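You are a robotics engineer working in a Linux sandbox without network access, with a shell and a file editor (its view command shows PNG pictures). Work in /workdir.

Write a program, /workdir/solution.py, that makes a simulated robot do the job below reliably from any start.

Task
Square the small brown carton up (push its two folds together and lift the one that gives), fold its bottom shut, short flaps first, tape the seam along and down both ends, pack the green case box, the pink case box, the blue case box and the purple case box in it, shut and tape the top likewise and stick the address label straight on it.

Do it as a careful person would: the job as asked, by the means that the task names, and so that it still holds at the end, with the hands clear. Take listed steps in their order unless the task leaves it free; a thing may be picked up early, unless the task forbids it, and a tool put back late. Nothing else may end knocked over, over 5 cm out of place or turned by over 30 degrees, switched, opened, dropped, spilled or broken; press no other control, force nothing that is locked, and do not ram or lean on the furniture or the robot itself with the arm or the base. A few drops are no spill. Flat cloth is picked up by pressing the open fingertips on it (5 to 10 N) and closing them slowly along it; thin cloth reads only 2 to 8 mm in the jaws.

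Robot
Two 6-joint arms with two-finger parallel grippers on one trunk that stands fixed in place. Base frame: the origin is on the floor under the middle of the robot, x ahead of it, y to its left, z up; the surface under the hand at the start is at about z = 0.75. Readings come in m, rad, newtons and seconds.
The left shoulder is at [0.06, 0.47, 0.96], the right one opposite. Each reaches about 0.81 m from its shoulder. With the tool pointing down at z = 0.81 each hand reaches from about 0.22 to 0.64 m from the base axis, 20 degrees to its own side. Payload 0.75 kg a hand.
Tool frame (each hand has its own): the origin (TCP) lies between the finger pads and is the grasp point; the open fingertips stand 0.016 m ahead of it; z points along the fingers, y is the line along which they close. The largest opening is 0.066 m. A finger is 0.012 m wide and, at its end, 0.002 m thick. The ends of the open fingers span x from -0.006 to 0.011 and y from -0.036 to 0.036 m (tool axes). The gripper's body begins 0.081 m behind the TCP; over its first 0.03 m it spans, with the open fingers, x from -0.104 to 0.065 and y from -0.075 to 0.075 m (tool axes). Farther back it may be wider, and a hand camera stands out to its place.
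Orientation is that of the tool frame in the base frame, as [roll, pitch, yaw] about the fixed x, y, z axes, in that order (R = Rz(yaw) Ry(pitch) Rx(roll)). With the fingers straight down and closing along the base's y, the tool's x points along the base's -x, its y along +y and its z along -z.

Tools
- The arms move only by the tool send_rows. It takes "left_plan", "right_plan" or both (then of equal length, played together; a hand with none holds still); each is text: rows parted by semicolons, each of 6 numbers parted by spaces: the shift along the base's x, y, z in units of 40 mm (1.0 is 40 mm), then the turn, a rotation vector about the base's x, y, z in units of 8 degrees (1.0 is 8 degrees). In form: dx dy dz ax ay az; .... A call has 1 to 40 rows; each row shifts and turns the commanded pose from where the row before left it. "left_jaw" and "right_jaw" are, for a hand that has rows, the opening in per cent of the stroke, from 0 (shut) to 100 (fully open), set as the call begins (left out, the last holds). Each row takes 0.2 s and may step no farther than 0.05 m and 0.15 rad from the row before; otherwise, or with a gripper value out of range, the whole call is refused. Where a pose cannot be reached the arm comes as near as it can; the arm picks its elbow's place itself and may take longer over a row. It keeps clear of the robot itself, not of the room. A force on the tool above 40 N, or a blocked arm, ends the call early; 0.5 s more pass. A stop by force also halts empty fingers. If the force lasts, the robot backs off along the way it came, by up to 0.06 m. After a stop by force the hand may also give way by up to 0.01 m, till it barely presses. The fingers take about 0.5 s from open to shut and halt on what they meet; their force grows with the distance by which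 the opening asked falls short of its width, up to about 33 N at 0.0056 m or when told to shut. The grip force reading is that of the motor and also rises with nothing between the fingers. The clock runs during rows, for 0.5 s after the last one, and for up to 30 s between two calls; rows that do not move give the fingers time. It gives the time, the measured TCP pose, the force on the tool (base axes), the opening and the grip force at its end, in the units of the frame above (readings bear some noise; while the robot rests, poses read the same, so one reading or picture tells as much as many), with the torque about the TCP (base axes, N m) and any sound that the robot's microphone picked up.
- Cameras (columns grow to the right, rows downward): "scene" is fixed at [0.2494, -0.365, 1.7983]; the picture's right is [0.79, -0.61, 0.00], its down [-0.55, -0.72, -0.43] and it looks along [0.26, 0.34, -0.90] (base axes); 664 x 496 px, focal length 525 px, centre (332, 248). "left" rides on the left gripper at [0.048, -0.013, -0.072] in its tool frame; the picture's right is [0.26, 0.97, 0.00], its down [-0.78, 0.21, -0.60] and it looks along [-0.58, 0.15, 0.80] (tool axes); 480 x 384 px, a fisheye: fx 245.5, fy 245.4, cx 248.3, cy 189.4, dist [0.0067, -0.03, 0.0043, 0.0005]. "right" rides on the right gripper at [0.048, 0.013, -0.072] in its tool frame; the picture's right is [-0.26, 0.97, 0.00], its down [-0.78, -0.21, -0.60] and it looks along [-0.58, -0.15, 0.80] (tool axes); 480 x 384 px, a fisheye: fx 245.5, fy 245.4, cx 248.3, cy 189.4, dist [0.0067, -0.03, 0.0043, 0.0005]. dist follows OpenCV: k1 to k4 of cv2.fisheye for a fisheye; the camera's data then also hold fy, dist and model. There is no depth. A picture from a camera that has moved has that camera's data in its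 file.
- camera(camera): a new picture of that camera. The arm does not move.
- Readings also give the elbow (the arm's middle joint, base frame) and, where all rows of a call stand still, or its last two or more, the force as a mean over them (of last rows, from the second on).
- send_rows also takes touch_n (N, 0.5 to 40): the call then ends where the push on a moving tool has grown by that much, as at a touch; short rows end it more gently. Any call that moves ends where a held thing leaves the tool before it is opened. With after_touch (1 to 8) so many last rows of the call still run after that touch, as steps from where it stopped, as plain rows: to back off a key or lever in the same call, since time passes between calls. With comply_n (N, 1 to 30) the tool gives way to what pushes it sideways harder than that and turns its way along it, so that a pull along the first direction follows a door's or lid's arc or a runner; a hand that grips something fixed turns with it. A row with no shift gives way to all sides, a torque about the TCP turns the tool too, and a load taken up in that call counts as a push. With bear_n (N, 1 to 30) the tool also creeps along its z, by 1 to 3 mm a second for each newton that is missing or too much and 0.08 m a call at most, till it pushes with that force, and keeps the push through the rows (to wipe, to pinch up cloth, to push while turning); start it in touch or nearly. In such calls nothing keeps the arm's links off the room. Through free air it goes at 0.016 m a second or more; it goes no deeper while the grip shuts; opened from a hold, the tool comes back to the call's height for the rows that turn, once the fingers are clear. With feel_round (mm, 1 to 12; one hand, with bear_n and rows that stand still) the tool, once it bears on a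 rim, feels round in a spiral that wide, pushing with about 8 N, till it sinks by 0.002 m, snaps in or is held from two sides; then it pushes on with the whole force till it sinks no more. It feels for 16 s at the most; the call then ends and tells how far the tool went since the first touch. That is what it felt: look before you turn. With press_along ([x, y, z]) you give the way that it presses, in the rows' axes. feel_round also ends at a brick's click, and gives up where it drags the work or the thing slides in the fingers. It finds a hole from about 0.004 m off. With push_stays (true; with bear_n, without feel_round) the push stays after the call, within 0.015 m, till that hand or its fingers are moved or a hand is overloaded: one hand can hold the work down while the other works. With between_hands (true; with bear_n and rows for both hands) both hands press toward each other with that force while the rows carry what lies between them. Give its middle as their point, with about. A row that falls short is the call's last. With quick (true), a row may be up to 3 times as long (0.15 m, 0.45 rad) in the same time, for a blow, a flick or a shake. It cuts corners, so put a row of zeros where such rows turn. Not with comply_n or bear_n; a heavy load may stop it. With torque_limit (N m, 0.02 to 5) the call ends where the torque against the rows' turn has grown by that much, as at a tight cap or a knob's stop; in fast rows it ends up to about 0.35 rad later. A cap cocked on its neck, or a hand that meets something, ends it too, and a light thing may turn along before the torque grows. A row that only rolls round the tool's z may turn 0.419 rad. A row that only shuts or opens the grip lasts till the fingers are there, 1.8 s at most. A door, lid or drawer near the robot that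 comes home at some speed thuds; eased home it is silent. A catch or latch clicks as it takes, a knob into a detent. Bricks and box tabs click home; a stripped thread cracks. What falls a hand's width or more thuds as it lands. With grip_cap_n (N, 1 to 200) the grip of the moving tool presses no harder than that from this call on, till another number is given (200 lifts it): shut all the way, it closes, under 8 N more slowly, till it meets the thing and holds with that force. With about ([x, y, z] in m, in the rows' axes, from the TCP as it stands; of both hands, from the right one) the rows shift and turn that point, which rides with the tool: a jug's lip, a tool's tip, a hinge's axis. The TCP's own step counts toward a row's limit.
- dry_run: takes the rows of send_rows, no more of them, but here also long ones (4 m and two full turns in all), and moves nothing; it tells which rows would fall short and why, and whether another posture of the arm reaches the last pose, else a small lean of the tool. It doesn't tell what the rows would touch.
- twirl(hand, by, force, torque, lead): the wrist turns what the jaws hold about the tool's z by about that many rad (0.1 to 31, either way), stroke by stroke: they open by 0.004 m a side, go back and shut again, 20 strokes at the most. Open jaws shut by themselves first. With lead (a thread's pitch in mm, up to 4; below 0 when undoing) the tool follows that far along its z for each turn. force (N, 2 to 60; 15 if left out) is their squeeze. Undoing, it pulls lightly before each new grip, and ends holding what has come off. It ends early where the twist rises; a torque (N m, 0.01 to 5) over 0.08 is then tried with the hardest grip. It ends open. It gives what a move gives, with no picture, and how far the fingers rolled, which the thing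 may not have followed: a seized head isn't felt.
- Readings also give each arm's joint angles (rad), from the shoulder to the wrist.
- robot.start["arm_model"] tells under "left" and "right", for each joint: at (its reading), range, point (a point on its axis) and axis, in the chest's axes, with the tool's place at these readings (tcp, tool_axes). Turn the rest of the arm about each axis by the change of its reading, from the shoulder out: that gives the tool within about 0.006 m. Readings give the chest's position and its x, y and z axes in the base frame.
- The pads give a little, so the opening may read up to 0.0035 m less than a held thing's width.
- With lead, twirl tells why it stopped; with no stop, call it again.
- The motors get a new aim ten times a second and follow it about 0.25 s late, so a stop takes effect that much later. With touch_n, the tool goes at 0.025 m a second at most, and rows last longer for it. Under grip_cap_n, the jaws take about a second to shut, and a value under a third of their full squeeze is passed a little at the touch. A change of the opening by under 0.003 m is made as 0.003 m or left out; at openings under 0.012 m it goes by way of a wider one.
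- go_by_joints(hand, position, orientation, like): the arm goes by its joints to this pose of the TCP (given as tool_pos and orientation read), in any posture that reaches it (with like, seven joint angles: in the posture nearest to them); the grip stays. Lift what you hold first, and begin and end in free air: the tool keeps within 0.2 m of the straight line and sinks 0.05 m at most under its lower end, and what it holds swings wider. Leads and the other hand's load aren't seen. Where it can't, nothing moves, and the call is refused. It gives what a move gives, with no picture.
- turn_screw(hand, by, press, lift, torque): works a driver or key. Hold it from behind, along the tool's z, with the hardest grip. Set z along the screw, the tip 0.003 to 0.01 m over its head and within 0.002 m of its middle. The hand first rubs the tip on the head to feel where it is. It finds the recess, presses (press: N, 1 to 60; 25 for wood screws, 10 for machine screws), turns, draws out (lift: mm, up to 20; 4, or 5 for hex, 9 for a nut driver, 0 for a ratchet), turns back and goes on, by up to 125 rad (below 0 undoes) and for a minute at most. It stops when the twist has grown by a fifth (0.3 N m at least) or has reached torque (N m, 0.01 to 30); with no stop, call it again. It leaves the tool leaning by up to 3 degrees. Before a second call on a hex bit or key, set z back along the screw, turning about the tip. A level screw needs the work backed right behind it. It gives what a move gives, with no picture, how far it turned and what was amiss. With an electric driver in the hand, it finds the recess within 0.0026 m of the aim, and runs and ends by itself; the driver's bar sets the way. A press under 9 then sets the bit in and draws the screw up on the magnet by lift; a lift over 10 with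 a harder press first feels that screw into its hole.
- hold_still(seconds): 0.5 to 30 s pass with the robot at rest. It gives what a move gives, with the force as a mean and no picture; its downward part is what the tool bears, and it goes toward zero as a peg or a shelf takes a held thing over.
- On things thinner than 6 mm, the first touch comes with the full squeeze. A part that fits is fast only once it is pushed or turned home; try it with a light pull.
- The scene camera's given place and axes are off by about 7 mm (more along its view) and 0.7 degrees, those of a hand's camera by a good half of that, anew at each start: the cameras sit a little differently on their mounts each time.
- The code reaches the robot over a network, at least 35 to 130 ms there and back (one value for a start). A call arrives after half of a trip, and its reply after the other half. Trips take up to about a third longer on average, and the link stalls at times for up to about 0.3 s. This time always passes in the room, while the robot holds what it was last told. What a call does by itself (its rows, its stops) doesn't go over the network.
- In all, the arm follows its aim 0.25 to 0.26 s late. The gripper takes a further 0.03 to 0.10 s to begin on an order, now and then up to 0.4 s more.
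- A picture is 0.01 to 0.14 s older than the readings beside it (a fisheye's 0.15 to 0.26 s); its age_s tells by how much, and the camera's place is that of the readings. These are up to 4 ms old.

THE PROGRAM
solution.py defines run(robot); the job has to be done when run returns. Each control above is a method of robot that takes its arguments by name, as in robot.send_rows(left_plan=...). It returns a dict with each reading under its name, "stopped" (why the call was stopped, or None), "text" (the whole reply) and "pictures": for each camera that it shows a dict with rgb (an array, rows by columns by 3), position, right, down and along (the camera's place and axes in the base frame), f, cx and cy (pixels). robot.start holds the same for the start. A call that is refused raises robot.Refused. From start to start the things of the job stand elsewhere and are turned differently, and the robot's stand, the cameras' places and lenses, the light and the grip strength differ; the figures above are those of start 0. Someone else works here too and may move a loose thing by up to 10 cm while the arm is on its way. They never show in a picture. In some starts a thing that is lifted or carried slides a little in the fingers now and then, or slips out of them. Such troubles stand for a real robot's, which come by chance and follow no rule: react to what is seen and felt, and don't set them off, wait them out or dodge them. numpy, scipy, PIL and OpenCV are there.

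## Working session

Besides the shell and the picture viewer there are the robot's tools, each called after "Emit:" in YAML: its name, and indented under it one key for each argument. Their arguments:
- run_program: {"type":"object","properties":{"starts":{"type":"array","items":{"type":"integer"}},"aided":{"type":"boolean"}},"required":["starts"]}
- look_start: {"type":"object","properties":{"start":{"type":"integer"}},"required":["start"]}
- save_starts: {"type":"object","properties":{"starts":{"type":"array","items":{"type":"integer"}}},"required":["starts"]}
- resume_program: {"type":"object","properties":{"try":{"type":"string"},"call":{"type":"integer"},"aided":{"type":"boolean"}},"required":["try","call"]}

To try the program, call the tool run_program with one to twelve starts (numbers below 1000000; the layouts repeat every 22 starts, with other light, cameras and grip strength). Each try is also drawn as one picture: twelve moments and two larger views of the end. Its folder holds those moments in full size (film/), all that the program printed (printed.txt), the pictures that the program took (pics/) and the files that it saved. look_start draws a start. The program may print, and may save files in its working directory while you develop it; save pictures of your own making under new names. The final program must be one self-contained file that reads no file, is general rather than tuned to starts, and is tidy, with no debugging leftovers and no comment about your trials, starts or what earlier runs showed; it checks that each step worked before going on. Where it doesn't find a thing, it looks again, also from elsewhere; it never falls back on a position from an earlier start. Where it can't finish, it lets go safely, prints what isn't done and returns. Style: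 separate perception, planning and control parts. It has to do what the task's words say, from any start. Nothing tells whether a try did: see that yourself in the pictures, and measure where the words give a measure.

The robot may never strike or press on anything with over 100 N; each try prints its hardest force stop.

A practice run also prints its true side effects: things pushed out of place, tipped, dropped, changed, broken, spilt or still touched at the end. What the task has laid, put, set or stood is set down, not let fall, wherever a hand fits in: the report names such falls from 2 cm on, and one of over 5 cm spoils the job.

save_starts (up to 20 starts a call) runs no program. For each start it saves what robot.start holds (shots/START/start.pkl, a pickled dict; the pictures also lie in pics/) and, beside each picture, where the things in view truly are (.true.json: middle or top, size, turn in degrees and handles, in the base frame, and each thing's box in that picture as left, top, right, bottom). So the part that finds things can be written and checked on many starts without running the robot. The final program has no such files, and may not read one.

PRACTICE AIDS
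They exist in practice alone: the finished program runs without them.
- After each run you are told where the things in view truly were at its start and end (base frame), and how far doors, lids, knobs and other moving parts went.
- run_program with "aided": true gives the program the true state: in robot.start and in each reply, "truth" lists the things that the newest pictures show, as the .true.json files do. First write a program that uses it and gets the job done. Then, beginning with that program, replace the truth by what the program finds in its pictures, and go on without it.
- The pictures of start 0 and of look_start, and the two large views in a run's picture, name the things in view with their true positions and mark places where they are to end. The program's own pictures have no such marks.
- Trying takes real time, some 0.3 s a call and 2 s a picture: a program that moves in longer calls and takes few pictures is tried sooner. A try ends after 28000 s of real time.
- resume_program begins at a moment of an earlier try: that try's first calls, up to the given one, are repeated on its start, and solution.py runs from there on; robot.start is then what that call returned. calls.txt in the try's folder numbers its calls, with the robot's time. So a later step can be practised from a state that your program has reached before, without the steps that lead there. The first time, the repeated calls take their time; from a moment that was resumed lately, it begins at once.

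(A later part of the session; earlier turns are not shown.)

```bash
cd /workdir && cat final/c_things.py
```

```text
# ---- The things of the job; the numbers of each begin with x, y, height and yaw ----------

CARD = 0.0035
HALF_LENGTH, HALF_WIDTH = 0.120, 0.085
LONG_RIM, SHORT_RIM = 0.0505, 0.047
FLAP = 0.085
TOP, END = LONG_RIM + CARD, HALF_LENGTH + CARD
LEFT, NEAR, RIGHT, FAR = range(4)
CARTON_NUMBERS = {'place': [0, 1], 'lift': 2, 'yaw': 3, 'roll': 4, 'shear': 5, 'upper': [6, 7, 8, 9],
                  'short': [6, 8], 'long': [7, 9], 'lower': [10, 11, 12, 13]}
FLAT_CARTON = [0, 0, 0, 0, -90, -88] + [0] * 8
BOX = np.array([0.100, 0.054, 0.038])
COLOURS = ('green', 'pink', 'blue', 'purple')
LABEL = np.array([0.114, 0.076])
LABEL_ON_FEEDER = np.array([-0.026, 0.0, 0.0752])


class Carton:
    """The carton, from x, y, lift, yaw, roll, shear and the angles of its four upper and four lower flaps.

    At roll 0 it stands on an end, its long way along the yawed y axis. At roll -90 it lies on a long wall with
    the 'upper' flaps toward the robot. Shear is 0 when it is square and -88 when it is flat. A flap is at 0 in
    line with its wall and at 90 when shut. The lowest point is `lift` above the table."""

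    def __init__(self, numbers):
        self.numbers = np.array(numbers, float)
        x, y, lift, self.yaw, self.roll, self.shear = self.numbers[:6]
        self.upper, self.lower = self.numbers[6:10], self.numbers[10:]
        self.along, self.near, self.up = (rz(self.yaw) @ ry(self.roll) @ np.column_stack([Y, -X, Z])).T
        side, end = self.along, self.near * cos(self.shear) - self.along * sin(self.shear)
        end_out = self.along * cos(self.shear) + self.near * sin(self.shear)
        walls = np.array([side * HALF_LENGTH, end * HALF_WIDTH, -side * HALF_LENGTH, -end * HALF_WIDTH])
        out, halves = np.array([end_out, self.near, -end_out, -self.near]), np.roll(walls, -1, 0)
        rims = np.array([[SHORT_RIM], [LONG_RIM]] * 2) * self.up
        panels = [np.stack([walls - halves - rims + out * CARD / 2, 2 * halves, 2 * rims], 1)]
        halves = halves * (1 - 0.003 / np.linalg.norm(halves, axis=1, keepdims=True))
        for way, angles in ((1, self.upper), (-1, self.lower)):
            c, s = np.cos(np.radians(angles))[:, None], np.sin(np.radians(angles))[:, None]
            corner = walls - halves + way * rims + (out * c + way * self.up * s) * CARD / 2
            panels.append(np.stack([corner, 2 * halves, FLAP * (way * self.up * c - out * s)], 1))
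        shape = Shape(np.concatenate(panels), ['card'] * 12, [CARD] * 12)
        heights = shape.panels[:, :, 2]
        lowest = (heights[:, 0] + np.minimum(heights[:, 1:], 0).sum(1) - np.abs(shape.normals[:, 2]) * CARD / 2).min()
        self.middle = np.array([x, y, TABLE + lift - lowest])
        self.shape = shape.placed(self.middle, np.eye(3))
        self.hinges, self.out = self.middle + walls + rims, out

    def at(self, along, near, up):
        return self.middle + self.along * along + self.near * near + self.up * up

    def on_flap(self, flap, angle, radius, gap=0.0):
        """The point over the middle of an upper flap's outer face, were it at that angle, and the face's normal."""
        normal = self.out[flap] * cos(angle) + self.up * sin(angle)
        return self.hinges[flap] + radius * (self.up * cos(angle) - self.out[flap] * sin(angle)) + (CARD + gap) * normal, normal

    def but(self, **changes):
        """The same carton with some of its numbers changed."""
        numbers = self.numbers.copy()
        for name, value in changes.items():
            numbers[CARTON_NUMBERS[name]] = value
        return Carton(numbers)


def carton_doubt(**doubts):
    doubt = np.zeros(14)
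    for name, value in doubts.items():
        doubt[CARTON_NUMBERS[name]] = value
    return doubt


def carton_shape(numbers):
    return Carton(numbers).shape


def rigid_pose(numbers):
    """The pose of a rigid thing, from x, y, z, yaw, pitch and roll."""
    return np.array(numbers[:3]), rz(numbers[3]) @ ry(numbers[4]) @ rx(numbers[5])


def rigid_numbers(pose):
    return np.r_[pose[0], Rotation.from_matrix(pose[1]).as_euler('ZYX', degrees=True)]


def rigid(shape):
    return lambda numbers: shape.placed(*rigid_pose(numbers))


def box_size(width):
    """A box's frame has x along its length; its seventh number is its width, which tells what side it lies on."""
    return np.array([BOX[0], width, BOX[1] + BOX[2] - width])


def box_shape(colour, numbers):
    return Shape.block((0, 0, 0), box_size(numbers[6]), colour).placed(*rigid_pose(numbers))


def resting_box(x, y, yaw, width, pitch=0):
    """The numbers of a box on the table; at pitch 90 it stands on end."""
    return np.array([x, y, TABLE + box_size(width)[0 if pitch else 2] / 2, yaw, pitch, 0, width])


# The tape gun's frame has its origin in the roller; the handle lies along -x, and the tape runs under -y.
GUN_ROLL = np.array([-0.105, 0.0595, 0.0])
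GUN_HANDLE = np.array([-0.230, 0.034, 0.0])
GUN_HEIGHT = TABLE + 0.029
GUN = Shape.joined([Shape.drum(GUN_ROLL, 0.054, 0.048, 'tape', 18), Shape.drum(GUN_ROLL, 0.038, 0.050, 'red'),
                    Shape.block(GUN_HANDLE, (0.127, 0.019, 0.029), 'red'), Shape.drum((0, 0, 0), 0.0115, 0.052, 'dark', 8)])
FEEDER = Shape.joined([Shape.block((0.0045, 0, 0.0368), (0.107, 0.118, 0.0736), 'slate'),
                       Shape([(LABEL_ON_FEEDER - [*LABEL / 2, 0], LABEL[0] * X, LABEL[1] * Y)], ['white'], [0])])
BUILD = {'carton': carton_shape, 'gun': rigid(GUN), 'feeder': rigid(FEEDER),
         **{colour: functools.partial(box_shape, colour) for colour in COLOURS}}


def fit_held(view, shape, pose, pivot, doubt, backdrop=None):
    """The pose of a held thing as a hand's camera shows it, or None. It may have shifted and turned about the
    pivot as far as `doubt` tells (both in its own frame); most of all it may have swung about its y.
    A backdrop is a shape whose place is known, against which the view is set right."""
    def moved(numbers):
        axes = turn(np.radians(numbers[3:]))
        return pose[0] + pose[1] @ (pivot + numbers[:3] - axes @ pivot), pose[1] @ axes

    models = {'held': (lambda numbers: shape.placed(*moved(numbers)), np.zeros(6), np.arange(6))}
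    if backdrop is not None:
        models['backdrop'] = (lambda _: backdrop, [], np.arange(0))
    covariance = np.diag(np.r_[PICTURE_DOUBT[view.camera] * (0.33 if backdrop is None else 1.5), doubt] ** 2)
    reaches = (26, 18, 12, 8, 5, 4) if backdrop is None else (12, 8, 5, 3, 3)
    fits = [Fit(view, models, np.zeros(12), covariance, reaches, np.r_[np.zeros(9), Y * swing * doubt[4]]) for swing in (0, -1, 1)]
    best = max(fits, key=lambda fit: fit.match('held') * fit.agreed['held'])
    return moved(best.numbers('held')) if best.agreed['held'] >= 12 and best.match('held') > 0.2 else None


def tape_on(view, carton, face):
    """How much tape the view shows on the carton's top or on an end wall (LEFT, RIGHT): the share of the seam that
    it covers, or how far it reaches down. None if the place is hidden. Tape is what differs from the card beside it."""
    if face == 'top':
        line = np.array([carton.at(along, 0, TOP) for along in np.arange(-0.11, 0.111, 0.004)])
        normal = carton.up
    else:
        normal, depths = carton.out[face], np.arange(0.010, 0.085, 0.002)
        line = carton.hinges[face] + normal * CARD + carton.up * (TOP - SHORT_RIM - depths[:, None])
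    across = np.array([-0.042, 0.042, -0.016, -0.008, 0.008, 0.016])[:, None] * carton.near
    pixels = view.project(line[:, None] + across)
    hue, light = view.read(view.hue, pixels), view.read(view.light, pixels)
    usable = (view.shows(pixels) & (view.read(view.like('dark'), pixels) < 0.5)).all(1)
    usable &= (view.read(view.like('card'), pixels[:, :2]) > 0.3).all(1)
    if unit(view.pose()[0] - line.mean(0)) @ normal < 0.25 or usable.mean() < 0.7:
        return None
    differs = ((np.linalg.norm(hue[:, 2:] - hue[:, :2].mean(1, keepdims=True), axis=2) > 0.17)
               | (light[:, 2:] > 1.25 * light[:, :2].max(1, keepdims=True)))
    taped = differs.mean(1)[usable] >= 0.5
    if face == 'top':
        return taped.mean()
    return np.r_[0, depths[usable]][np.r_[0, np.cumsum(np.where(taped, 1, -2))].argmax()]


# ---- What is known -----------------------------------------------------------------------

JOINT_DOUBT = np.radians([1.2, 0.7, 0.9, 3.0, 2.0, 3.0])
JOINT_DRIFT = math.radians(0.05)
MOUNT_DOUBT = np.r_[np.radians([0.45] * 3), [0.004] * 3]
SCENE_DOUBT = np.r_[np.radians([0.7] * 3), [0.009] * 3]
PICTURE_DOUBT = {'left': np.r_[np.radians([0.3] * 3), [0.0015] * 3], 'scene': np.r_[np.radians([0.03] * 3), [0.0005] * 3]}
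PICTURE_DOUBT['right'] = PICTURE_DOUBT['left']


class World:
    """One estimate, as a Kalman filter, of the joints' offsets, the cameras' mounts and the things' numbers."""

    def __init__(self):
        self.mean, self.covariance = np.zeros(0), np.zeros((0, 0))
        self.slots, self.things, self.whites, self.rim, self.fallen = {}, {}, {}, None, set()
        self._add('scene', np.zeros(6), SCENE_DOUBT)
        for hand in HANDS:
            self._add(hand, np.zeros(12), np.r_[JOINT_DOUBT, MOUNT_DOUBT])

    def _add(self, name, values, doubt):
        self.slots[name] = len(self.mean) + np.arange(len(values))
        self.mean = np.r_[self.mean, values]
        self.covariance = block_diag(self.covariance, np.diag(np.square(doubt)))

    def forget(self, name):
        if self.things.pop(name, None):
            kept = np.delete(np.arange(len(self.mean)), self.slots.pop(name))
            self.mean, self.covariance = self.mean[kept], self.covariance[np.ix_(kept, kept)]
            self.slots = {other: np.searchsorted(kept, slot) for other, slot in self.slots.items()}

    def expect(self, name, numbers, doubt):
        """Sets a thing's numbers anew, each with how far it may be off (0: not at all)."""
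        self.forget(name)
        free = np.flatnonzero(doubt)
        self.things[name] = (np.array(numbers, float), free)
        self._add(name, np.array(numbers, float)[free], np.array(doubt, float)[free])

    def __contains__(self, name):
        return name in self.things

    def __getitem__(self, name):
        numbers, free = self.things[name]
        numbers = numbers.copy()
        numbers[free] = self.mean[self.slots[name]]
        return numbers

    def doubt(self, name):
        numbers, free = self.things[name]
        doubt = np.zeros(len(numbers))
        doubt[free] = np.sqrt(np.diag(self.covariance)[self.slots[name]])
        return doubt

    def shape(self, name):
        return BUILD[name](self[name])

    def offsets(self, hand):
        """What has to be added to an arm's joint readings."""
        return self.mean[self.slots[hand][:6]]

    def unsure(self, hand):
        """The greatest doubt, in degrees, that is left about an arm's offsets."""
        return math.degrees(math.sqrt(np.diag(self.covariance)[self.slots[hand][:6]].max()))

    def view(self, camera, picture, joints=None):
        """The picture at the camera's estimated pose. Its `lever` tells how that pose hangs on the estimate."""
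        u, _, vt = np.linalg.svd(np.column_stack([picture['right'], picture['down'], picture['along']]))
        place, axes, own = np.array(picture['position'], float), u @ vt, self.mean[self.slots[camera]]
        if camera == 'scene':
            place, axes, lever = place + own[3:], turn(own[:3]) @ axes, np.eye(6)
        else:
            read_at, read_axes = fk(camera, joints)
            (at, tool), points, joint_axes = chain(camera, joints + own[:6])
            place = at + tool @ (read_axes.T @ (place - read_at) + own[9:])
            axes = tool @ turn(own[6:9]) @ read_axes.T @ axes
            lever = np.hstack([np.vstack([joint_axes.T, np.cross(joint_axes, place - points).T]), block_diag(tool, tool)])
        view = View(picture, (place, axes), self.whites.get(camera))
        view.camera, view.lever = camera, lever
        self.whites[camera] = view.white
        if camera == 'scene':
            self.rim = table_rim(view) if self.rim is None else self.rim
            view.discount(self.rim)
        return view

    def _fit(self, view, names, reaches=None, start=None):
        """A fit of those things to the view; also how its unknowns hang on the estimate, and their covariance."""
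        link = np.zeros((6, len(self.mean)))
        link[:, self.slots[view.camera]] = view.lever
        slots = np.concatenate([self.slots[name] for name in names])
        link = np.vstack([link, np.eye(len(self.mean))[slots]])
        covariance = link @ self.covariance @ link.T
        covariance[:6, :6] += np.diag(PICTURE_DOUBT[view.camera] ** 2)
        if reaches is None:
            unsure = view.focal[0] * math.sqrt(np.trace(covariance[:3, :3])) > 6 or max(self.doubt(n)[4:].max() for n in names) > 3.5
            reaches = ((24, 16) if unsure else ()) + (12, 8, 5, 3, 3)
        mean = np.r_[np.zeros(6), self.mean[slots]]
        models = {name: (BUILD[name], self[name], self.things[name][1]) for name in names}
        state = np.concatenate([view.fix] + [(start or {}).get(n, self[n])[self.things[n][1]] for n in names])
        return Fit(view, models, mean, covariance, reaches, state), link, covariance

    def _slid(self, view, name):
        """The thing's numbers, with its place and yaw searched for as widely as they are in doubt."""
        numbers, doubt, shape = self[name], self.doubt(name), self.shape(name)
        middle = np.r_[numbers[:2], shape.panels[:, 0, 2].mean()]
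        if doubt[:2].max() > min(0.007, 0.025 * norm(middle - view.pose()[0])):
            numbers[[0, 1, 3]] += slide_to_fit(view, shape, middle, 2.5 * doubt[:2].max(), min(90, 2.5 * doubt[3]))
        return numbers

    def learn(self, view):
        """Takes in a view. Gives for each thing True (seen), False (not where it should be) or None (hidden)."""
        verdict, names = {}, list(self.things)
        if view.camera in HANDS:
            self.covariance[self.slots[view.camera][:6], self.slots[view.camera][:6]] += JOINT_DRIFT ** 2
        start = {name: self._slid(view, name) for name in names}
        while names:
            fit, link, before = self._fit(view, names, start=start)
            doubtful = [name for name in names if fit.match(name) < 0.5 and fit.shown[name]]
            if not doubtful:
                verdict.update({name: fit.agreed[name] >= 14 or None for name in names})
                gain = self.covariance @ link.T @ np.linalg.inv(before)
                self.mean = self.mean + gain @ (fit.state - fit.mean)
                self.covariance = self.covariance - gain @ (before - fit.covariance) @ gain.T
                view.fix = fit.state[:6].copy()
                break
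            if max(fit.agreed[name] * (name not in doubtful) for name in names) < 40:
                doubtful = [min(doubtful, key=fit.match)]
            verdict.update({name: False if fit.shown[name] >= 20 else None for name in doubtful})
            names = [name for name in names if name not in doubtful]
        return verdict

    def best_guess(self, view, name, guesses, doubt):
        """Fits each guess at a thing's numbers to the view; gives the best numbers, or None if none will do."""
        trial, best, numbers = copy.deepcopy(self), 0.0, None
        for guess in guesses:
            trial.expect(name, guess, doubt)
            fit = trial._fit(view, [name], (10, 6, 4, 3), {name: trial._slid(view, name)})[0]
            score = fit.match(name) ** 3 * fit.agreed[name]
            if score > best and fit.match(name) > 0.65 and fit.agreed[name] >= 20:
                best, numbers = score, fit.numbers(name)
        return numbers

    def find(self, view, name):
        """Looks all over a view for a thing that lies on the table. Tells whether it was found."""
        if name == 'carton':
            last = Carton(self[name] if name in self else FLAT_CARTON)
            doubt = np.maximum(carton_doubt(place=0.04, yaw=14), self.doubt(name) if name in self else 0)
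            guesses = [last.but(place=at[:2], yaw=last.yaw + swing).numbers for swing in (0, -50, 50)
                       for at in patches(view, 'card', last.middle[2], 0.20, 1)]
        elif name == 'gun':
            doubt = [0.007, 0.007, 0, 10, 0, 0]
            guesses = [[*(at - rz(yaw) @ GUN_ROLL)[:2], GUN_HEIGHT, yaw, 0, 0] for yaw in range(0, 360, 20)
                       for at in patches(view, 'tape', TABLE + 0.05, 0.08, 1, 'red')]
        elif name == 'feeder':
            doubt = [0.018, 0.018, 0, 10, 0, 0]
            guesses = [[*at[:2], TABLE, yaw, 0, 0] for at in patches(view, 'slate', TABLE + 0.07, 0.10, 5, 'white')
                       for yaw in (-20, 20)]
        else:
            doubt = [0.016, 0.016, 0, 40, 0, 0]
            guesses = [resting_box(*at[:2], 0, BOX[1]) for at in patches(view, name, TABLE + 0.035, 0.06, 3, 'white')]
            if name in self.fallen:
                doubt[2] = 0.003
                guesses += [resting_box(*at[:2], 0, *side) for side in ((BOX[1], 0), (BOX[2], 0), (BOX[1], 90))
                            for at in patches(view, name, resting_box(0, 0, 0, *side)[2], 0.06, 2)]
        numbers = self.best_guess(view, name, guesses, doubt)
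        if numbers is not None:
            self.expect(name, numbers, doubt)
        return numbers is not None
```

```bash
cd /workdir && cat final/d_planning.py final/e_control.py
```

```text
# ======================================================================================
# Planning: hand poses, and ways that keep clear of the room
# ======================================================================================

TIP = 0.016
WIDE = 0.066
REACH = 0.588
FURNITURE = Shape.joined([Shape.block((-0.13, 0, 0.73), (0.60, 1.6, 0.20)), Shape.block((-0.35, 0, 1.3), (0.2, 0.2, 1.0)),
                          Shape.block((0.90, -0.2, 0.88), (0.24, 1.0, 0.27)), Shape.block((0.4, -1.0, 1.2), (1.2, 0.1, 1.0))])
GUN_BALLS = np.array([[*GUN_ROLL + rz(a) @ X * 0.03, 0.033] for a in range(0, 360, 60)]
                     + [[x, 0.034, 0, 0.018] for x in np.arange(-0.28, -0.16, 0.025)]
                     + [[x, y, z, 0.014] for x, y in ((0, 0), (-0.012, 0.02), (-0.04, 0.015)) for z in (-0.015, 0.015)])


class NoRoom(Trouble):
    """No way was found for a move."""


def box_balls(width):
    return np.array([[x, *side * (box_size(width)[1:] - BOX[2]) * 0.7, 0.022] for x in (-0.033, 0, 0.033) for side in (-1, 1)])


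def hand_balls(hand, opening):
    """The hand as balls (x, y, z, radius) in the tool's frame."""
    balls = [(x, y, -0.085, 0.016) for x in (-0.01, 0.01) for y in np.linspace(-0.06, 0.06, 7)]
    balls += [(0, 0, z, 0.036) for z in (-0.125, -0.16, -0.20)]
    balls += [(0.047, -0.013 * SIDE[hand], -0.083, 0.019), (-0.05, 0, -0.118, 0.02)]
    balls += [(-0.085, y, -0.122, 0.026) for y in (-0.008, 0.008)]
    for back in (0.002, 0.011, 0.022, 0.035, 0.050, 0.068):
        radius = 0.001 + 0.19 * back
        balls += [(x * (0.006 + 0.285 * back - radius), y * (opening / 2 + radius), TIP - back, radius)
                  for x in (-1, 1) for y in (-1, 1)]
    return np.array(balls)


def hand_gap(hand, pose, shape, opening, behind=0.01):
    """How near the hand, from so far behind its grasp point on, comes to a shape."""
    balls = hand_balls(hand, opening)
    balls = placed_balls(balls[balls[:, 2] < -behind], pose)
    return (shape.distance(balls[:, :3]) - balls[:, 3]).min()


def placed_balls(balls, pose):
    return np.column_stack([pose[0] + balls[:, :3] @ pose[1].T, balls[:, 3]])


def arm_balls(hand, q, balls):
    """The hand's balls at these joint angles, and seven more along the forearm and the upper arm."""
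    pose, points, _ = chain(hand, q)
    base, elbow, wrist = points[1:4]
    links = [[*elbow + (wrist - elbow) * share, 0.032] for share in (0.82, 0.62, 0.42, 0.2)]
    links += [[*base + (elbow - base) * share, 0.05] for share in (1.0, 0.7, 0.4)]
    return np.vstack([placed_balls(balls, pose), links])


def gaps(balls, others):
    """How far each ball is from the nearest of the others."""
    return (cdist(balls[:, :3], others[:, :3]) - others[:, 3]).min(1) - balls[:, 3]


class Room:
    """What an arm, with these balls for its hand and load, has to keep clear of. `top` is the direction in the
    tool's frame of the load's upper side, which may not be turned down."""

    def __init__(self, hand, balls, shapes, other_arm=None, top=None):
        self.hand, self.balls, self.other_arm, self.top = hand, balls, other_arm, top
        self.shape = Shape.joined([FURNITURE, *shapes])

    def clearance(self, q):
        if self.top is not None and fk(self.hand, q)[1][2] @ self.top < -0.2:
            return -1.0
        balls = arm_balls(self.hand, q, self.balls)
        least = (self.shape.distance(balls[:, :3]) - balls[:, 3]).min()
        outer = balls[:len(self.balls)][np.hypot(self.balls[:, 0], self.balls[:, 1]) > 0.045]
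        least = min(least, gaps(outer, balls[-7:]).min() + 0.015, (balls[:, 2] - balls[:, 3]).min() - TABLE)
        if self.other_arm is not None:
            least = min(least, gaps(balls, self.other_arm).min() - 0.008)
        return least


def clear_options(hand, make, options, shapes, opening, least=0.004, behind=0.01):
    """Those options at whose poses the hand keeps clear of the shapes, one for each pose; tight ones cost more."""
    kept = []
    for cost, *arguments in options:
        gap = min(hand_gap(hand, pose[:2], shape, opening, behind) for pose, shape in zip(make(*arguments), shapes))
        if gap >= least:
            kept.append((cost + max(0, 1 - (gap - least) / 0.01), *arguments))
    return kept


def with_tip(tip, axes, across=0.0):
    """The pose that has its fingertip there; `across` picks a point off the middle, along the tool's y."""
    return np.array(tip) - axes @ [0, across, TIP], axes


def tip_of(pose):
    return pose[0] + pose[1][:, 2] * TIP


def shifted(pose, by):
    return (pose[0] + by, *pose[1:])


def compose(outer, inner):
    return outer[0] + outer[1] @ inner[0], outer[1] @ inner[1]


def inverse(pose):
    return -pose[1].T @ pose[0], pose[1].T


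def pointing(way, pitch, roll=0):
    """Axes of a hand that points along a level direction, pitched down; unrolled, its jaws close level."""
    return frame(way * cos(pitch) - Z * sin(pitch), np.cross(Z, way)) @ rz(roll)


def between(a, b, share):
    return a[0] + (b[0] - a[0]) * share, turn(rotvec(b[1] @ a[1].T) * share) @ a[1]


def nearest(hand, pose, q):
    """The joint angles for a pose that lie nearest to q, or None."""
    return min(ik(hand, pose[:2]), key=lambda found: np.abs(found - q).sum(), default=None)


def strain(hand, q):
    """From 0 up: how near joint angles come to their limits, to a straight wrist and to full reach."""
    to_limit = min((q - JOINT_MIN).min(), (JOINT_MAX - q).min())
    return (max(0, 1 - to_limit / 0.3) ** 2 + max(0, 1 - abs(q[4]) / 0.4) ** 2
            + max(0, (stretch(hand, fk(hand, q)) - 0.54) / 0.06) ** 2)


def postures(hand, poses):
    """Every run of joint angles that follows the poses without a jump."""
    dense = [poses[0][:2]]
    for a, b in zip(poses, poses[1:]):
        count = math.ceil(max(norm(b[0] - a[0]) / 0.04, norm(rotvec(b[1] @ a[1].T)) / 0.25, 1e-3))
        dense += [between(a, b, (k + 1) / count) for k in range(count)]
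    for first in ik(hand, dense[0]):
        run = [first]
        for pose in dense[1:]:
            q = nearest(hand, pose, run[-1])
            if q is None or np.abs(q - run[-1]).max() > 0.9 or stretch(hand, pose) > REACH:
                break
            run.append(q)
        else:
            yield run


def choose(room, make, options, now, least=0.004, roomy=0.02, laziness=0.06):
    """Each option is a cost and the arguments from which `make` makes poses. Gives the arguments of the
    best one that the arm can follow in the clear, the joint angles with which it begins, and its whole cost."""
    hand = room.hand
    runs = [(cost + 2 * max(strain(hand, q) for q in run) + laziness * np.abs(run[0] - now).sum(), run, arguments)
            for cost, *arguments in options for run in postures(hand, make(*arguments))]
    best, result = np.inf, None
    for cost, run, arguments in sorted(runs, key=lambda r: r[0]):
        if cost >= best:
            break
        clearance = min(room.clearance(q) for q in run)
        cost += 2 * max(0, 1 - (clearance - least) / roomy) ** 2
        if clearance >= least and cost < best:
            best, result = cost, (arguments, run[0], cost)
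    if result is None:
        raise NoRoom(f'the {hand} hand has no room for the next move')
    return result


def free_way(room, start, goal, margin=0.025):
    """Joint angles to pass on the way from start to goal. Near either end less than the margin will do."""
    hand, rng = room.hand, np.random.default_rng(0)
    ends = [(fk(hand, q), min(margin, room.clearance(q))) for q in (start, goal)]

    def clear(a, b):
        count = math.ceil(max((np.abs(b - a) * [6, 6, 5, 2, 2, 1.5]).max() / 0.2, 1))
        for q in np.linspace(a, b, count + 1)[rng.permutation(count + 1)]:
            at = fk(hand, q)[0]
            if room.clearance(q) < min([margin] + [c + 0.2 * norm(at - pose[0]) for pose, c in ends]) - 0.002:
                return False
        return True

    stops = [start, goal]
    for (pose, _), q in zip(ends, (start, goal)):
        for back, up in ((0, 0.025), (0, 0.07), (0.06, 0), (0.05, 0.14), (0.12, 0.04)):
            stops.append(nearest(hand, shifted(pose, Z * up - pose[1][:, 2] * back), q))
    stops = stops[:2] + [q for q in stops[2:] if q is not None and stretch(hand, fk(hand, q)) < REACH]
    for extra in (0, 25, 60):
        for _ in range(extra):
            q = start + (goal - start) * rng.random() + rng.normal(size=6) * [0.35, 0.35, 0.35, 0.3, 0.4, 0.3]
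            q = np.clip(q - [0, 0.25, 0.1, 0, 0, 0], JOINT_MIN + 0.1, JOINT_MAX - 0.1)
            if room.clearance(q) > margin and stretch(hand, fk(hand, q)) < 0.58:
                stops.append(q)
        length = cdist(stops, stops, 'minkowski', w=[4, 4, 3, 1, 1, 0.4])
        queue, done = [(length[0, 1], 0.0, (0,))], set()
        while queue:
            _, gone, way = heapq.heappop(queue)
            if way[-1] in done or (len(way) > 1 and not clear(stops[way[-2]], stops[way[-1]])):
                continue
            if way[-1] == 1:
                return [stops[i] for i in way[1:]]
            done.add(way[-1])
            for i in set(range(len(stops))) - done:
                further = gone + length[way[-1], i] + 0.1
                heapq.heappush(queue, (further + length[i, 1], further, way + (i,)))
    raise NoRoom(f'the {hand} arm finds no free way')


def looking(hand, target, distance, bearing, elevation, roll=0):
    """The pose from which the hand's camera sees the target clear of the fingers, from that bearing."""
    sight = unit([-0.33, 0.09 * SIDE[hand], 0.94])
    towards = pointing(-rz(bearing) @ X, elevation, roll)
    axes = towards @ frame(sight, Y).T
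    return target - towards[:, 2] * distance - axes @ [0.048, -0.013 * SIDE[hand], -0.072], axes


# ======================================================================================
# Control: soft joints with sag and friction, and the cameras
# ======================================================================================

ROW_TIME = 0.2
STIFFNESS = np.array([170, 200, 350, 70, 300, 20.0])
SAG = np.array([0, 3.9, 1.5, 15, 7, 0]) * 1e-3
PLAY = np.array([2.2, 10, 6.8, 2.2, 4, 2.2]) * 1e-3
PLAY_UNDER_LOAD = np.array([0, 1.25, 0, 0, 0, 0]) * 1e-3
MOST_TRIM = np.array([0.01] * 3 + [0.07] * 3)


class Halt(Trouble):
    """The robot ended a move early."""


class Arm:
    """One arm: its true joint angles as wanted and as read, and the pose that the robot aims at."""

    def __init__(self, hand, world):
        self.hand, self.world = hand, world
        self.reading = self.goal = self.aim = self.anchor = None
        self.push, self.side, self.trim = np.zeros(3), np.ones(6), np.zeros(6)
        self.opening = self.gap = WIDE
        self.load = None

    @property
    def joints(self):
        return self.reading + self.world.offsets(self.hand)

    @property
    def pose(self):
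        return fk(self.hand, self.joints)

    @property
    def wanted(self):
        return fk(self.hand, self.goal)

    def balls(self, opening=None):
        balls = hand_balls(self.hand, self.gap if opening is None else opening)
        return balls if self.load is None else np.vstack([balls, placed_balls(self.load.balls, self.load.pose)])

    def rest_here(self):
        """After a stop the robot aims at the pose that it reads."""
        self.goal = self.anchor = self.joints
        self.aim, self.push, self.trim = fk(self.hand, self.reading), np.zeros(3), np.zeros(6)

    def aim_for(self, q, push):
        """The pose to command so that the arm gets to q and pushes with that force there."""
        (at, axes), points, joint_axes = chain(self.hand, q)

        def torque(place, force):
            return (np.cross(joint_axes, place - points) * force).sum(1)

        elbow, wrist = points[2:4]
        weight = (torque(0.3 * points[1] + 0.7 * elbow, -7.8 * Z) * (np.arange(6) < 2)
                  + torque((elbow + wrist) / 2, -7.4 * Z) * (np.arange(6) < 3)
                  + torque(wrist + axes @ [-0.008, 0, 0.085], -7.4 * Z))
        if self.load is None:
            target = q + torque(at + axes[:, 2] * TIP, push) / STIFFNESS
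        else:
            target = q + (torque(at + axes @ self.load.pose[0], push)
                          + torque(at + axes @ self.load.middle, self.load.weight * Z)) / STIFFNESS
        moved = (target - self.anchor) * self.side
        self.side = np.where(moved < -0.0015, -self.side, self.side)
        self.anchor = np.where((moved > 0) | (moved < -0.0015), target, self.anchor)
        lead = self.side * (PLAY + PLAY_UNDER_LOAD * np.abs(weight)) - SAG * weight
        at, axes = fk(self.hand, target + lead - self.world.offsets(self.hand))
        return at + self.trim[:3], turn(self.trim[3:]) @ axes

    def leg(self, step, speed, spin):
        """For a step, given as joint angles or as (place, axes[, push]): its count of rows, and its points."""
        start, pose, pushed = self.goal, self.wanted, self.push
        straight = isinstance(step, tuple)
        end = step[:2] if straight else fk(self.hand, step)
        push = np.array(step[2], float) if straight and len(step) > 2 else np.zeros(3)
        far, angle = norm(end[0] - pose[0]), norm(rotvec(end[1] @ pose[1].T))
        if not straight:
            change = np.abs(step - start)
            far, angle = max(far, change[:3].max() * 0.4), max(angle, change.max())

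        def point(share):
            q = nearest(self.hand, between(pose, end, share), self.goal) if straight else start + (step - start) * share
            if q is None or np.abs(q - self.goal).max() > 1.0:
                raise Trouble(f'the {self.hand} arm cannot follow its way')
            self.goal, self.push = q, pushed + (push - pushed) * share
            return self.aim_for(q, self.push)

        time = max(far / speed, math.degrees(angle) / spin, norm(push - pushed) / 25)
        return max(1, math.ceil(time / ROW_TIME - 1e-6)), point


class Load:
    """A held thing: its pose in the tool's frame, its shape, the balls that wrap it, and its weight.
    `rest` are joint angles at which it can be held out of the way."""

    def __init__(self, name, pose, shape, balls, weight):
        self.name, self.pose, self.shape, self.balls, self.weight = name, pose, shape, balls, weight
        self.rest = None

    @property
    def middle(self):
        return self.pose[0] + self.pose[1] @ self.balls[:, :3].mean(0)


class Body:
    """Both arms and the cameras."""

    def __init__(self, robot, world):
        self.robot, self.world = robot, world
        self.arms = {hand: Arm(hand, world) for hand in HANDS}
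        self.heard, self.adrift = '', set(HANDS)
        self._read(robot.start)
        for arm in self.arms.values():
            arm.rest_here()

    def _read(self, reply):
        for hand, arm in self.arms.items():
            arm.reading = np.delete(np.array(reply[f'{hand}_joint angles'], float), 2)
            arm.gap = reply[f'{hand}_finger_gap']
        self.heard += str(reply.get('heard') or '')

    def _send(self, aims, openings, options):
        """Sends each hand through its list of commanded poses. Card that merely brushes past both fingers
        makes the robot stop as for a lost load; the move then goes on from there."""
        arms, last = [self.arms[hand] for hand in aims], [self.arms[hand].aim for hand in aims]
        rows, short = [], set()
        for k, poses in enumerate(zip(*aims.values())):
            steps = np.array([np.r_[(p - q) / 0.04, rotvec(R @ S.T) / math.radians(8)] for (p, R), (q, S) in zip(poses, last)])
            parts = math.ceil(max(np.linalg.norm(steps.reshape(-1, 3), axis=1).max() / 1.04, 1e-3))
            rows, last = rows + [(k, steps / parts)] * parts, poses
        for hand, opening in openings.items():
            self.arms[hand].opening = opening
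            options = {**options, f'{hand}_jaw': min(100.0, 100 * opening / WIDE)}
        for first in range(0, len(rows), 40):
            plans = {f'{hand}_plan': '; '.join(' '.join(f'{v:.5f}' for v in steps[i]) for _, steps in rows[first:first + 40])
                     for i, hand in enumerate(aims)}
            reply = self.robot.send_rows(**plans, **options)
            self._read(reply)
            short.update(hand for hand in aims if f'{hand} hand out of reach' in reply['text'])
            if not reply['stopped']:
                continue
            self.adrift.update(aims)
            brushed = re.search(r'row (\d+) \((left|right) hand\): the held thing left', reply['stopped'])
            if not brushed or self.arms[brushed[2]].load is not None:
                for arm in arms:
                    arm.rest_here()
                raise Halt(reply['stopped'])
            for arm in arms:
                arm.aim = fk(arm.hand, arm.reading)
            k = rows[min(first + int(brushed[1]), len(rows)) - 1][0]
            return self._send({hand: poses[k:] for hand, poses in aims.items()}, openings, options)
        for arm, pose in zip(arms, last):
            arm.aim = arm.aim_for(arm.joints, arm.push) if arm.hand in short else pose
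        self.adrift |= short

    def move(self, speed=0.06, spin=30, jaws=None, rest=0, grip=None, **ways):
        """Takes the hands through their steps together. `jaws` are openings; `rest` is a time at the end."""
        ways = {hand: way if isinstance(way, list) else [way] for hand, way in ways.items()}
        arms = [self.arms[hand] for hand in HANDS if hand in ways or hand in (jaws or {})]
        before = [(arm.goal, arm.push, arm.side, arm.anchor) for arm in arms]
        aims = {arm.hand: [] for arm in arms}
        try:
            for k in range(max(map(len, ways.values()), default=0)):
                legs = {hand: self.arms[hand].leg(way[k], speed, spin) for hand, way in ways.items() if k < len(way)}
                count = max(rows for rows, _ in legs.values())
                for arm, share in itertools.product(arms, np.arange(1, count + 1) / count):
                    aims[arm.hand].append(legs[arm.hand][1](share) if arm.hand in legs else (aims[arm.hand] or [arm.aim])[-1])
        except Trouble:
            for arm, state in zip(arms, before):
                arm.goal, arm.push, arm.side, arm.anchor = state
            raise
        for arm in arms:
            aims[arm.hand] += (aims[arm.hand] or [arm.aim])[-1:] * max(round(rest / ROW_TIME), not ways)
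        self._send(aims, jaws or {}, {} if grip is None else {'grip_cap_n': grip})

    def settle(self, *hands, within=0.0015, tries=3):
        """In free air: takes out what the hands are still off their wanted poses."""
        for _ in range(tries):
            aims = {}
            for arm in (self.arms[hand] for hand in hands):
                (at, axes), (want_at, want_axes) = arm.pose, arm.wanted
                if norm(tip_of(arm.pose) - tip_of(arm.wanted)) > within or norm(rotvec(axes @ want_axes.T)) > 0.015:
                    short = arm.goal - arm.joints
                    arm.side = np.where(np.abs(short) > 0.003, np.sign(short), arm.side)
                    arm.trim = np.clip(arm.trim + 0.8 * np.r_[want_at - at, rotvec(want_axes @ axes.T)], -MOST_TRIM, MOST_TRIM)
                    aims[arm.hand] = [arm.aim_for(arm.goal, arm.push)]
            if not aims:
                return
            self._send(aims, {}, {})

    def room(self, hand, without=(), opening=None):
        """The room as the hand finds it now, but for the named things or the other arm."""
        arm, other = self.arms[hand], self.arms[OTHER[hand]]
        shapes = [self.world.shape(name) for name in self.world.things if name not in without]
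        other_arm = None if other.hand in without else arm_balls(other.hand, other.joints, other.balls())
        return Room(hand, arm.balls(opening), shapes, other_arm, None if arm.load is None else arm.load.pose[1][:, 2])

    def _by_joints(self, hand, q):
        """Has the robot itself take the arm to q by its joints, after which its aim is known. Tells whether it did."""
        arm = self.arms[hand]
        place, axes = arm.aim_for(q, np.zeros(3))
        try:
            reply = self.robot.go_by_joints(hand=hand, position=place.tolist(), like=np.insert(q, 2, 0).tolist(),
                                            orientation=Rotation.from_matrix(axes).as_euler('xyz').tolist())
        except self.robot.Refused:
            return False
        self._read(reply)
        if reply['stopped']:
            arm.rest_here()
            raise Halt(reply['stopped'])
        arm.goal, arm.aim, arm.push = q, (place, axes), np.zeros(3)
        self.adrift.discard(hand)
        return True

    def travel(self, hand, goal, opening=None):
        """Takes a hand through free air to those joint angles. Rows cannot lead the wrist through its straight
        position, so that part of the way is gone by the joints."""
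        arm, jaws = self.arms[hand], None if opening is None else {hand: opening}
        speed, spin = (0.16, 36) if arm.load is None else (0.1, 25)
        for _ in range(3):
            room = self.room(hand, opening=max(arm.gap, opening or 0))
            way, arm.trim = [arm.goal, *free_way(room, arm.goal, goal)], np.zeros(6)
            if hand in self.adrift and room.clearance(arm.joints) > 0.03:
                self._by_joints(hand, arm.goal)
            steps = []
            for a, b in zip(way, way[1:]):
                if a[4] * b[4] < 0:
                    before, after = (a + (b - a) * np.clip((a[4] - side * np.sign(a[4])) / (a[4] - b[4]), 0, 1) for side in (0.3, -0.3))
                    self.move(speed, spin, jaws, **{hand: steps + [before]})
                    self._by_joints(hand, after)
                    steps = []
                steps.append(b)
            self.move(speed, spin, jaws, **{hand: steps})
            off = arm.joints - goal
            if abs(goal[4]) < 0.3:
                off[[3, 5]] = off[3] + off[5]
            if np.abs(off).max() < 0.25:
                return
            arm.goal = arm.anchor = arm.joints
        raise Trouble(f'the {hand} arm did not get where it was sent')

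    def approach(self, hand, make, options, opening=None, least=0.004, **room):
        """Chooses among the options and goes to the first pose of the best. Gives that option's arguments."""
        arguments, q, _ = choose(self.room(hand, opening=opening, **room), make, options, self.arms[hand].goal, least)
        self.travel(hand, q, opening)
        return arguments

    def listen(self):
        """The sounds since this was last asked."""
        heard, self.heard = self.heard, ''
        return heard

    def wait(self, seconds):
        self._read(self.robot.hold_still(seconds=seconds))

    def view(self, camera):
        picture = self.robot.camera(camera=camera)['pictures'][camera]
        return self.world.view(camera, picture, self.arms[camera].reading if camera in HANDS else None)
```

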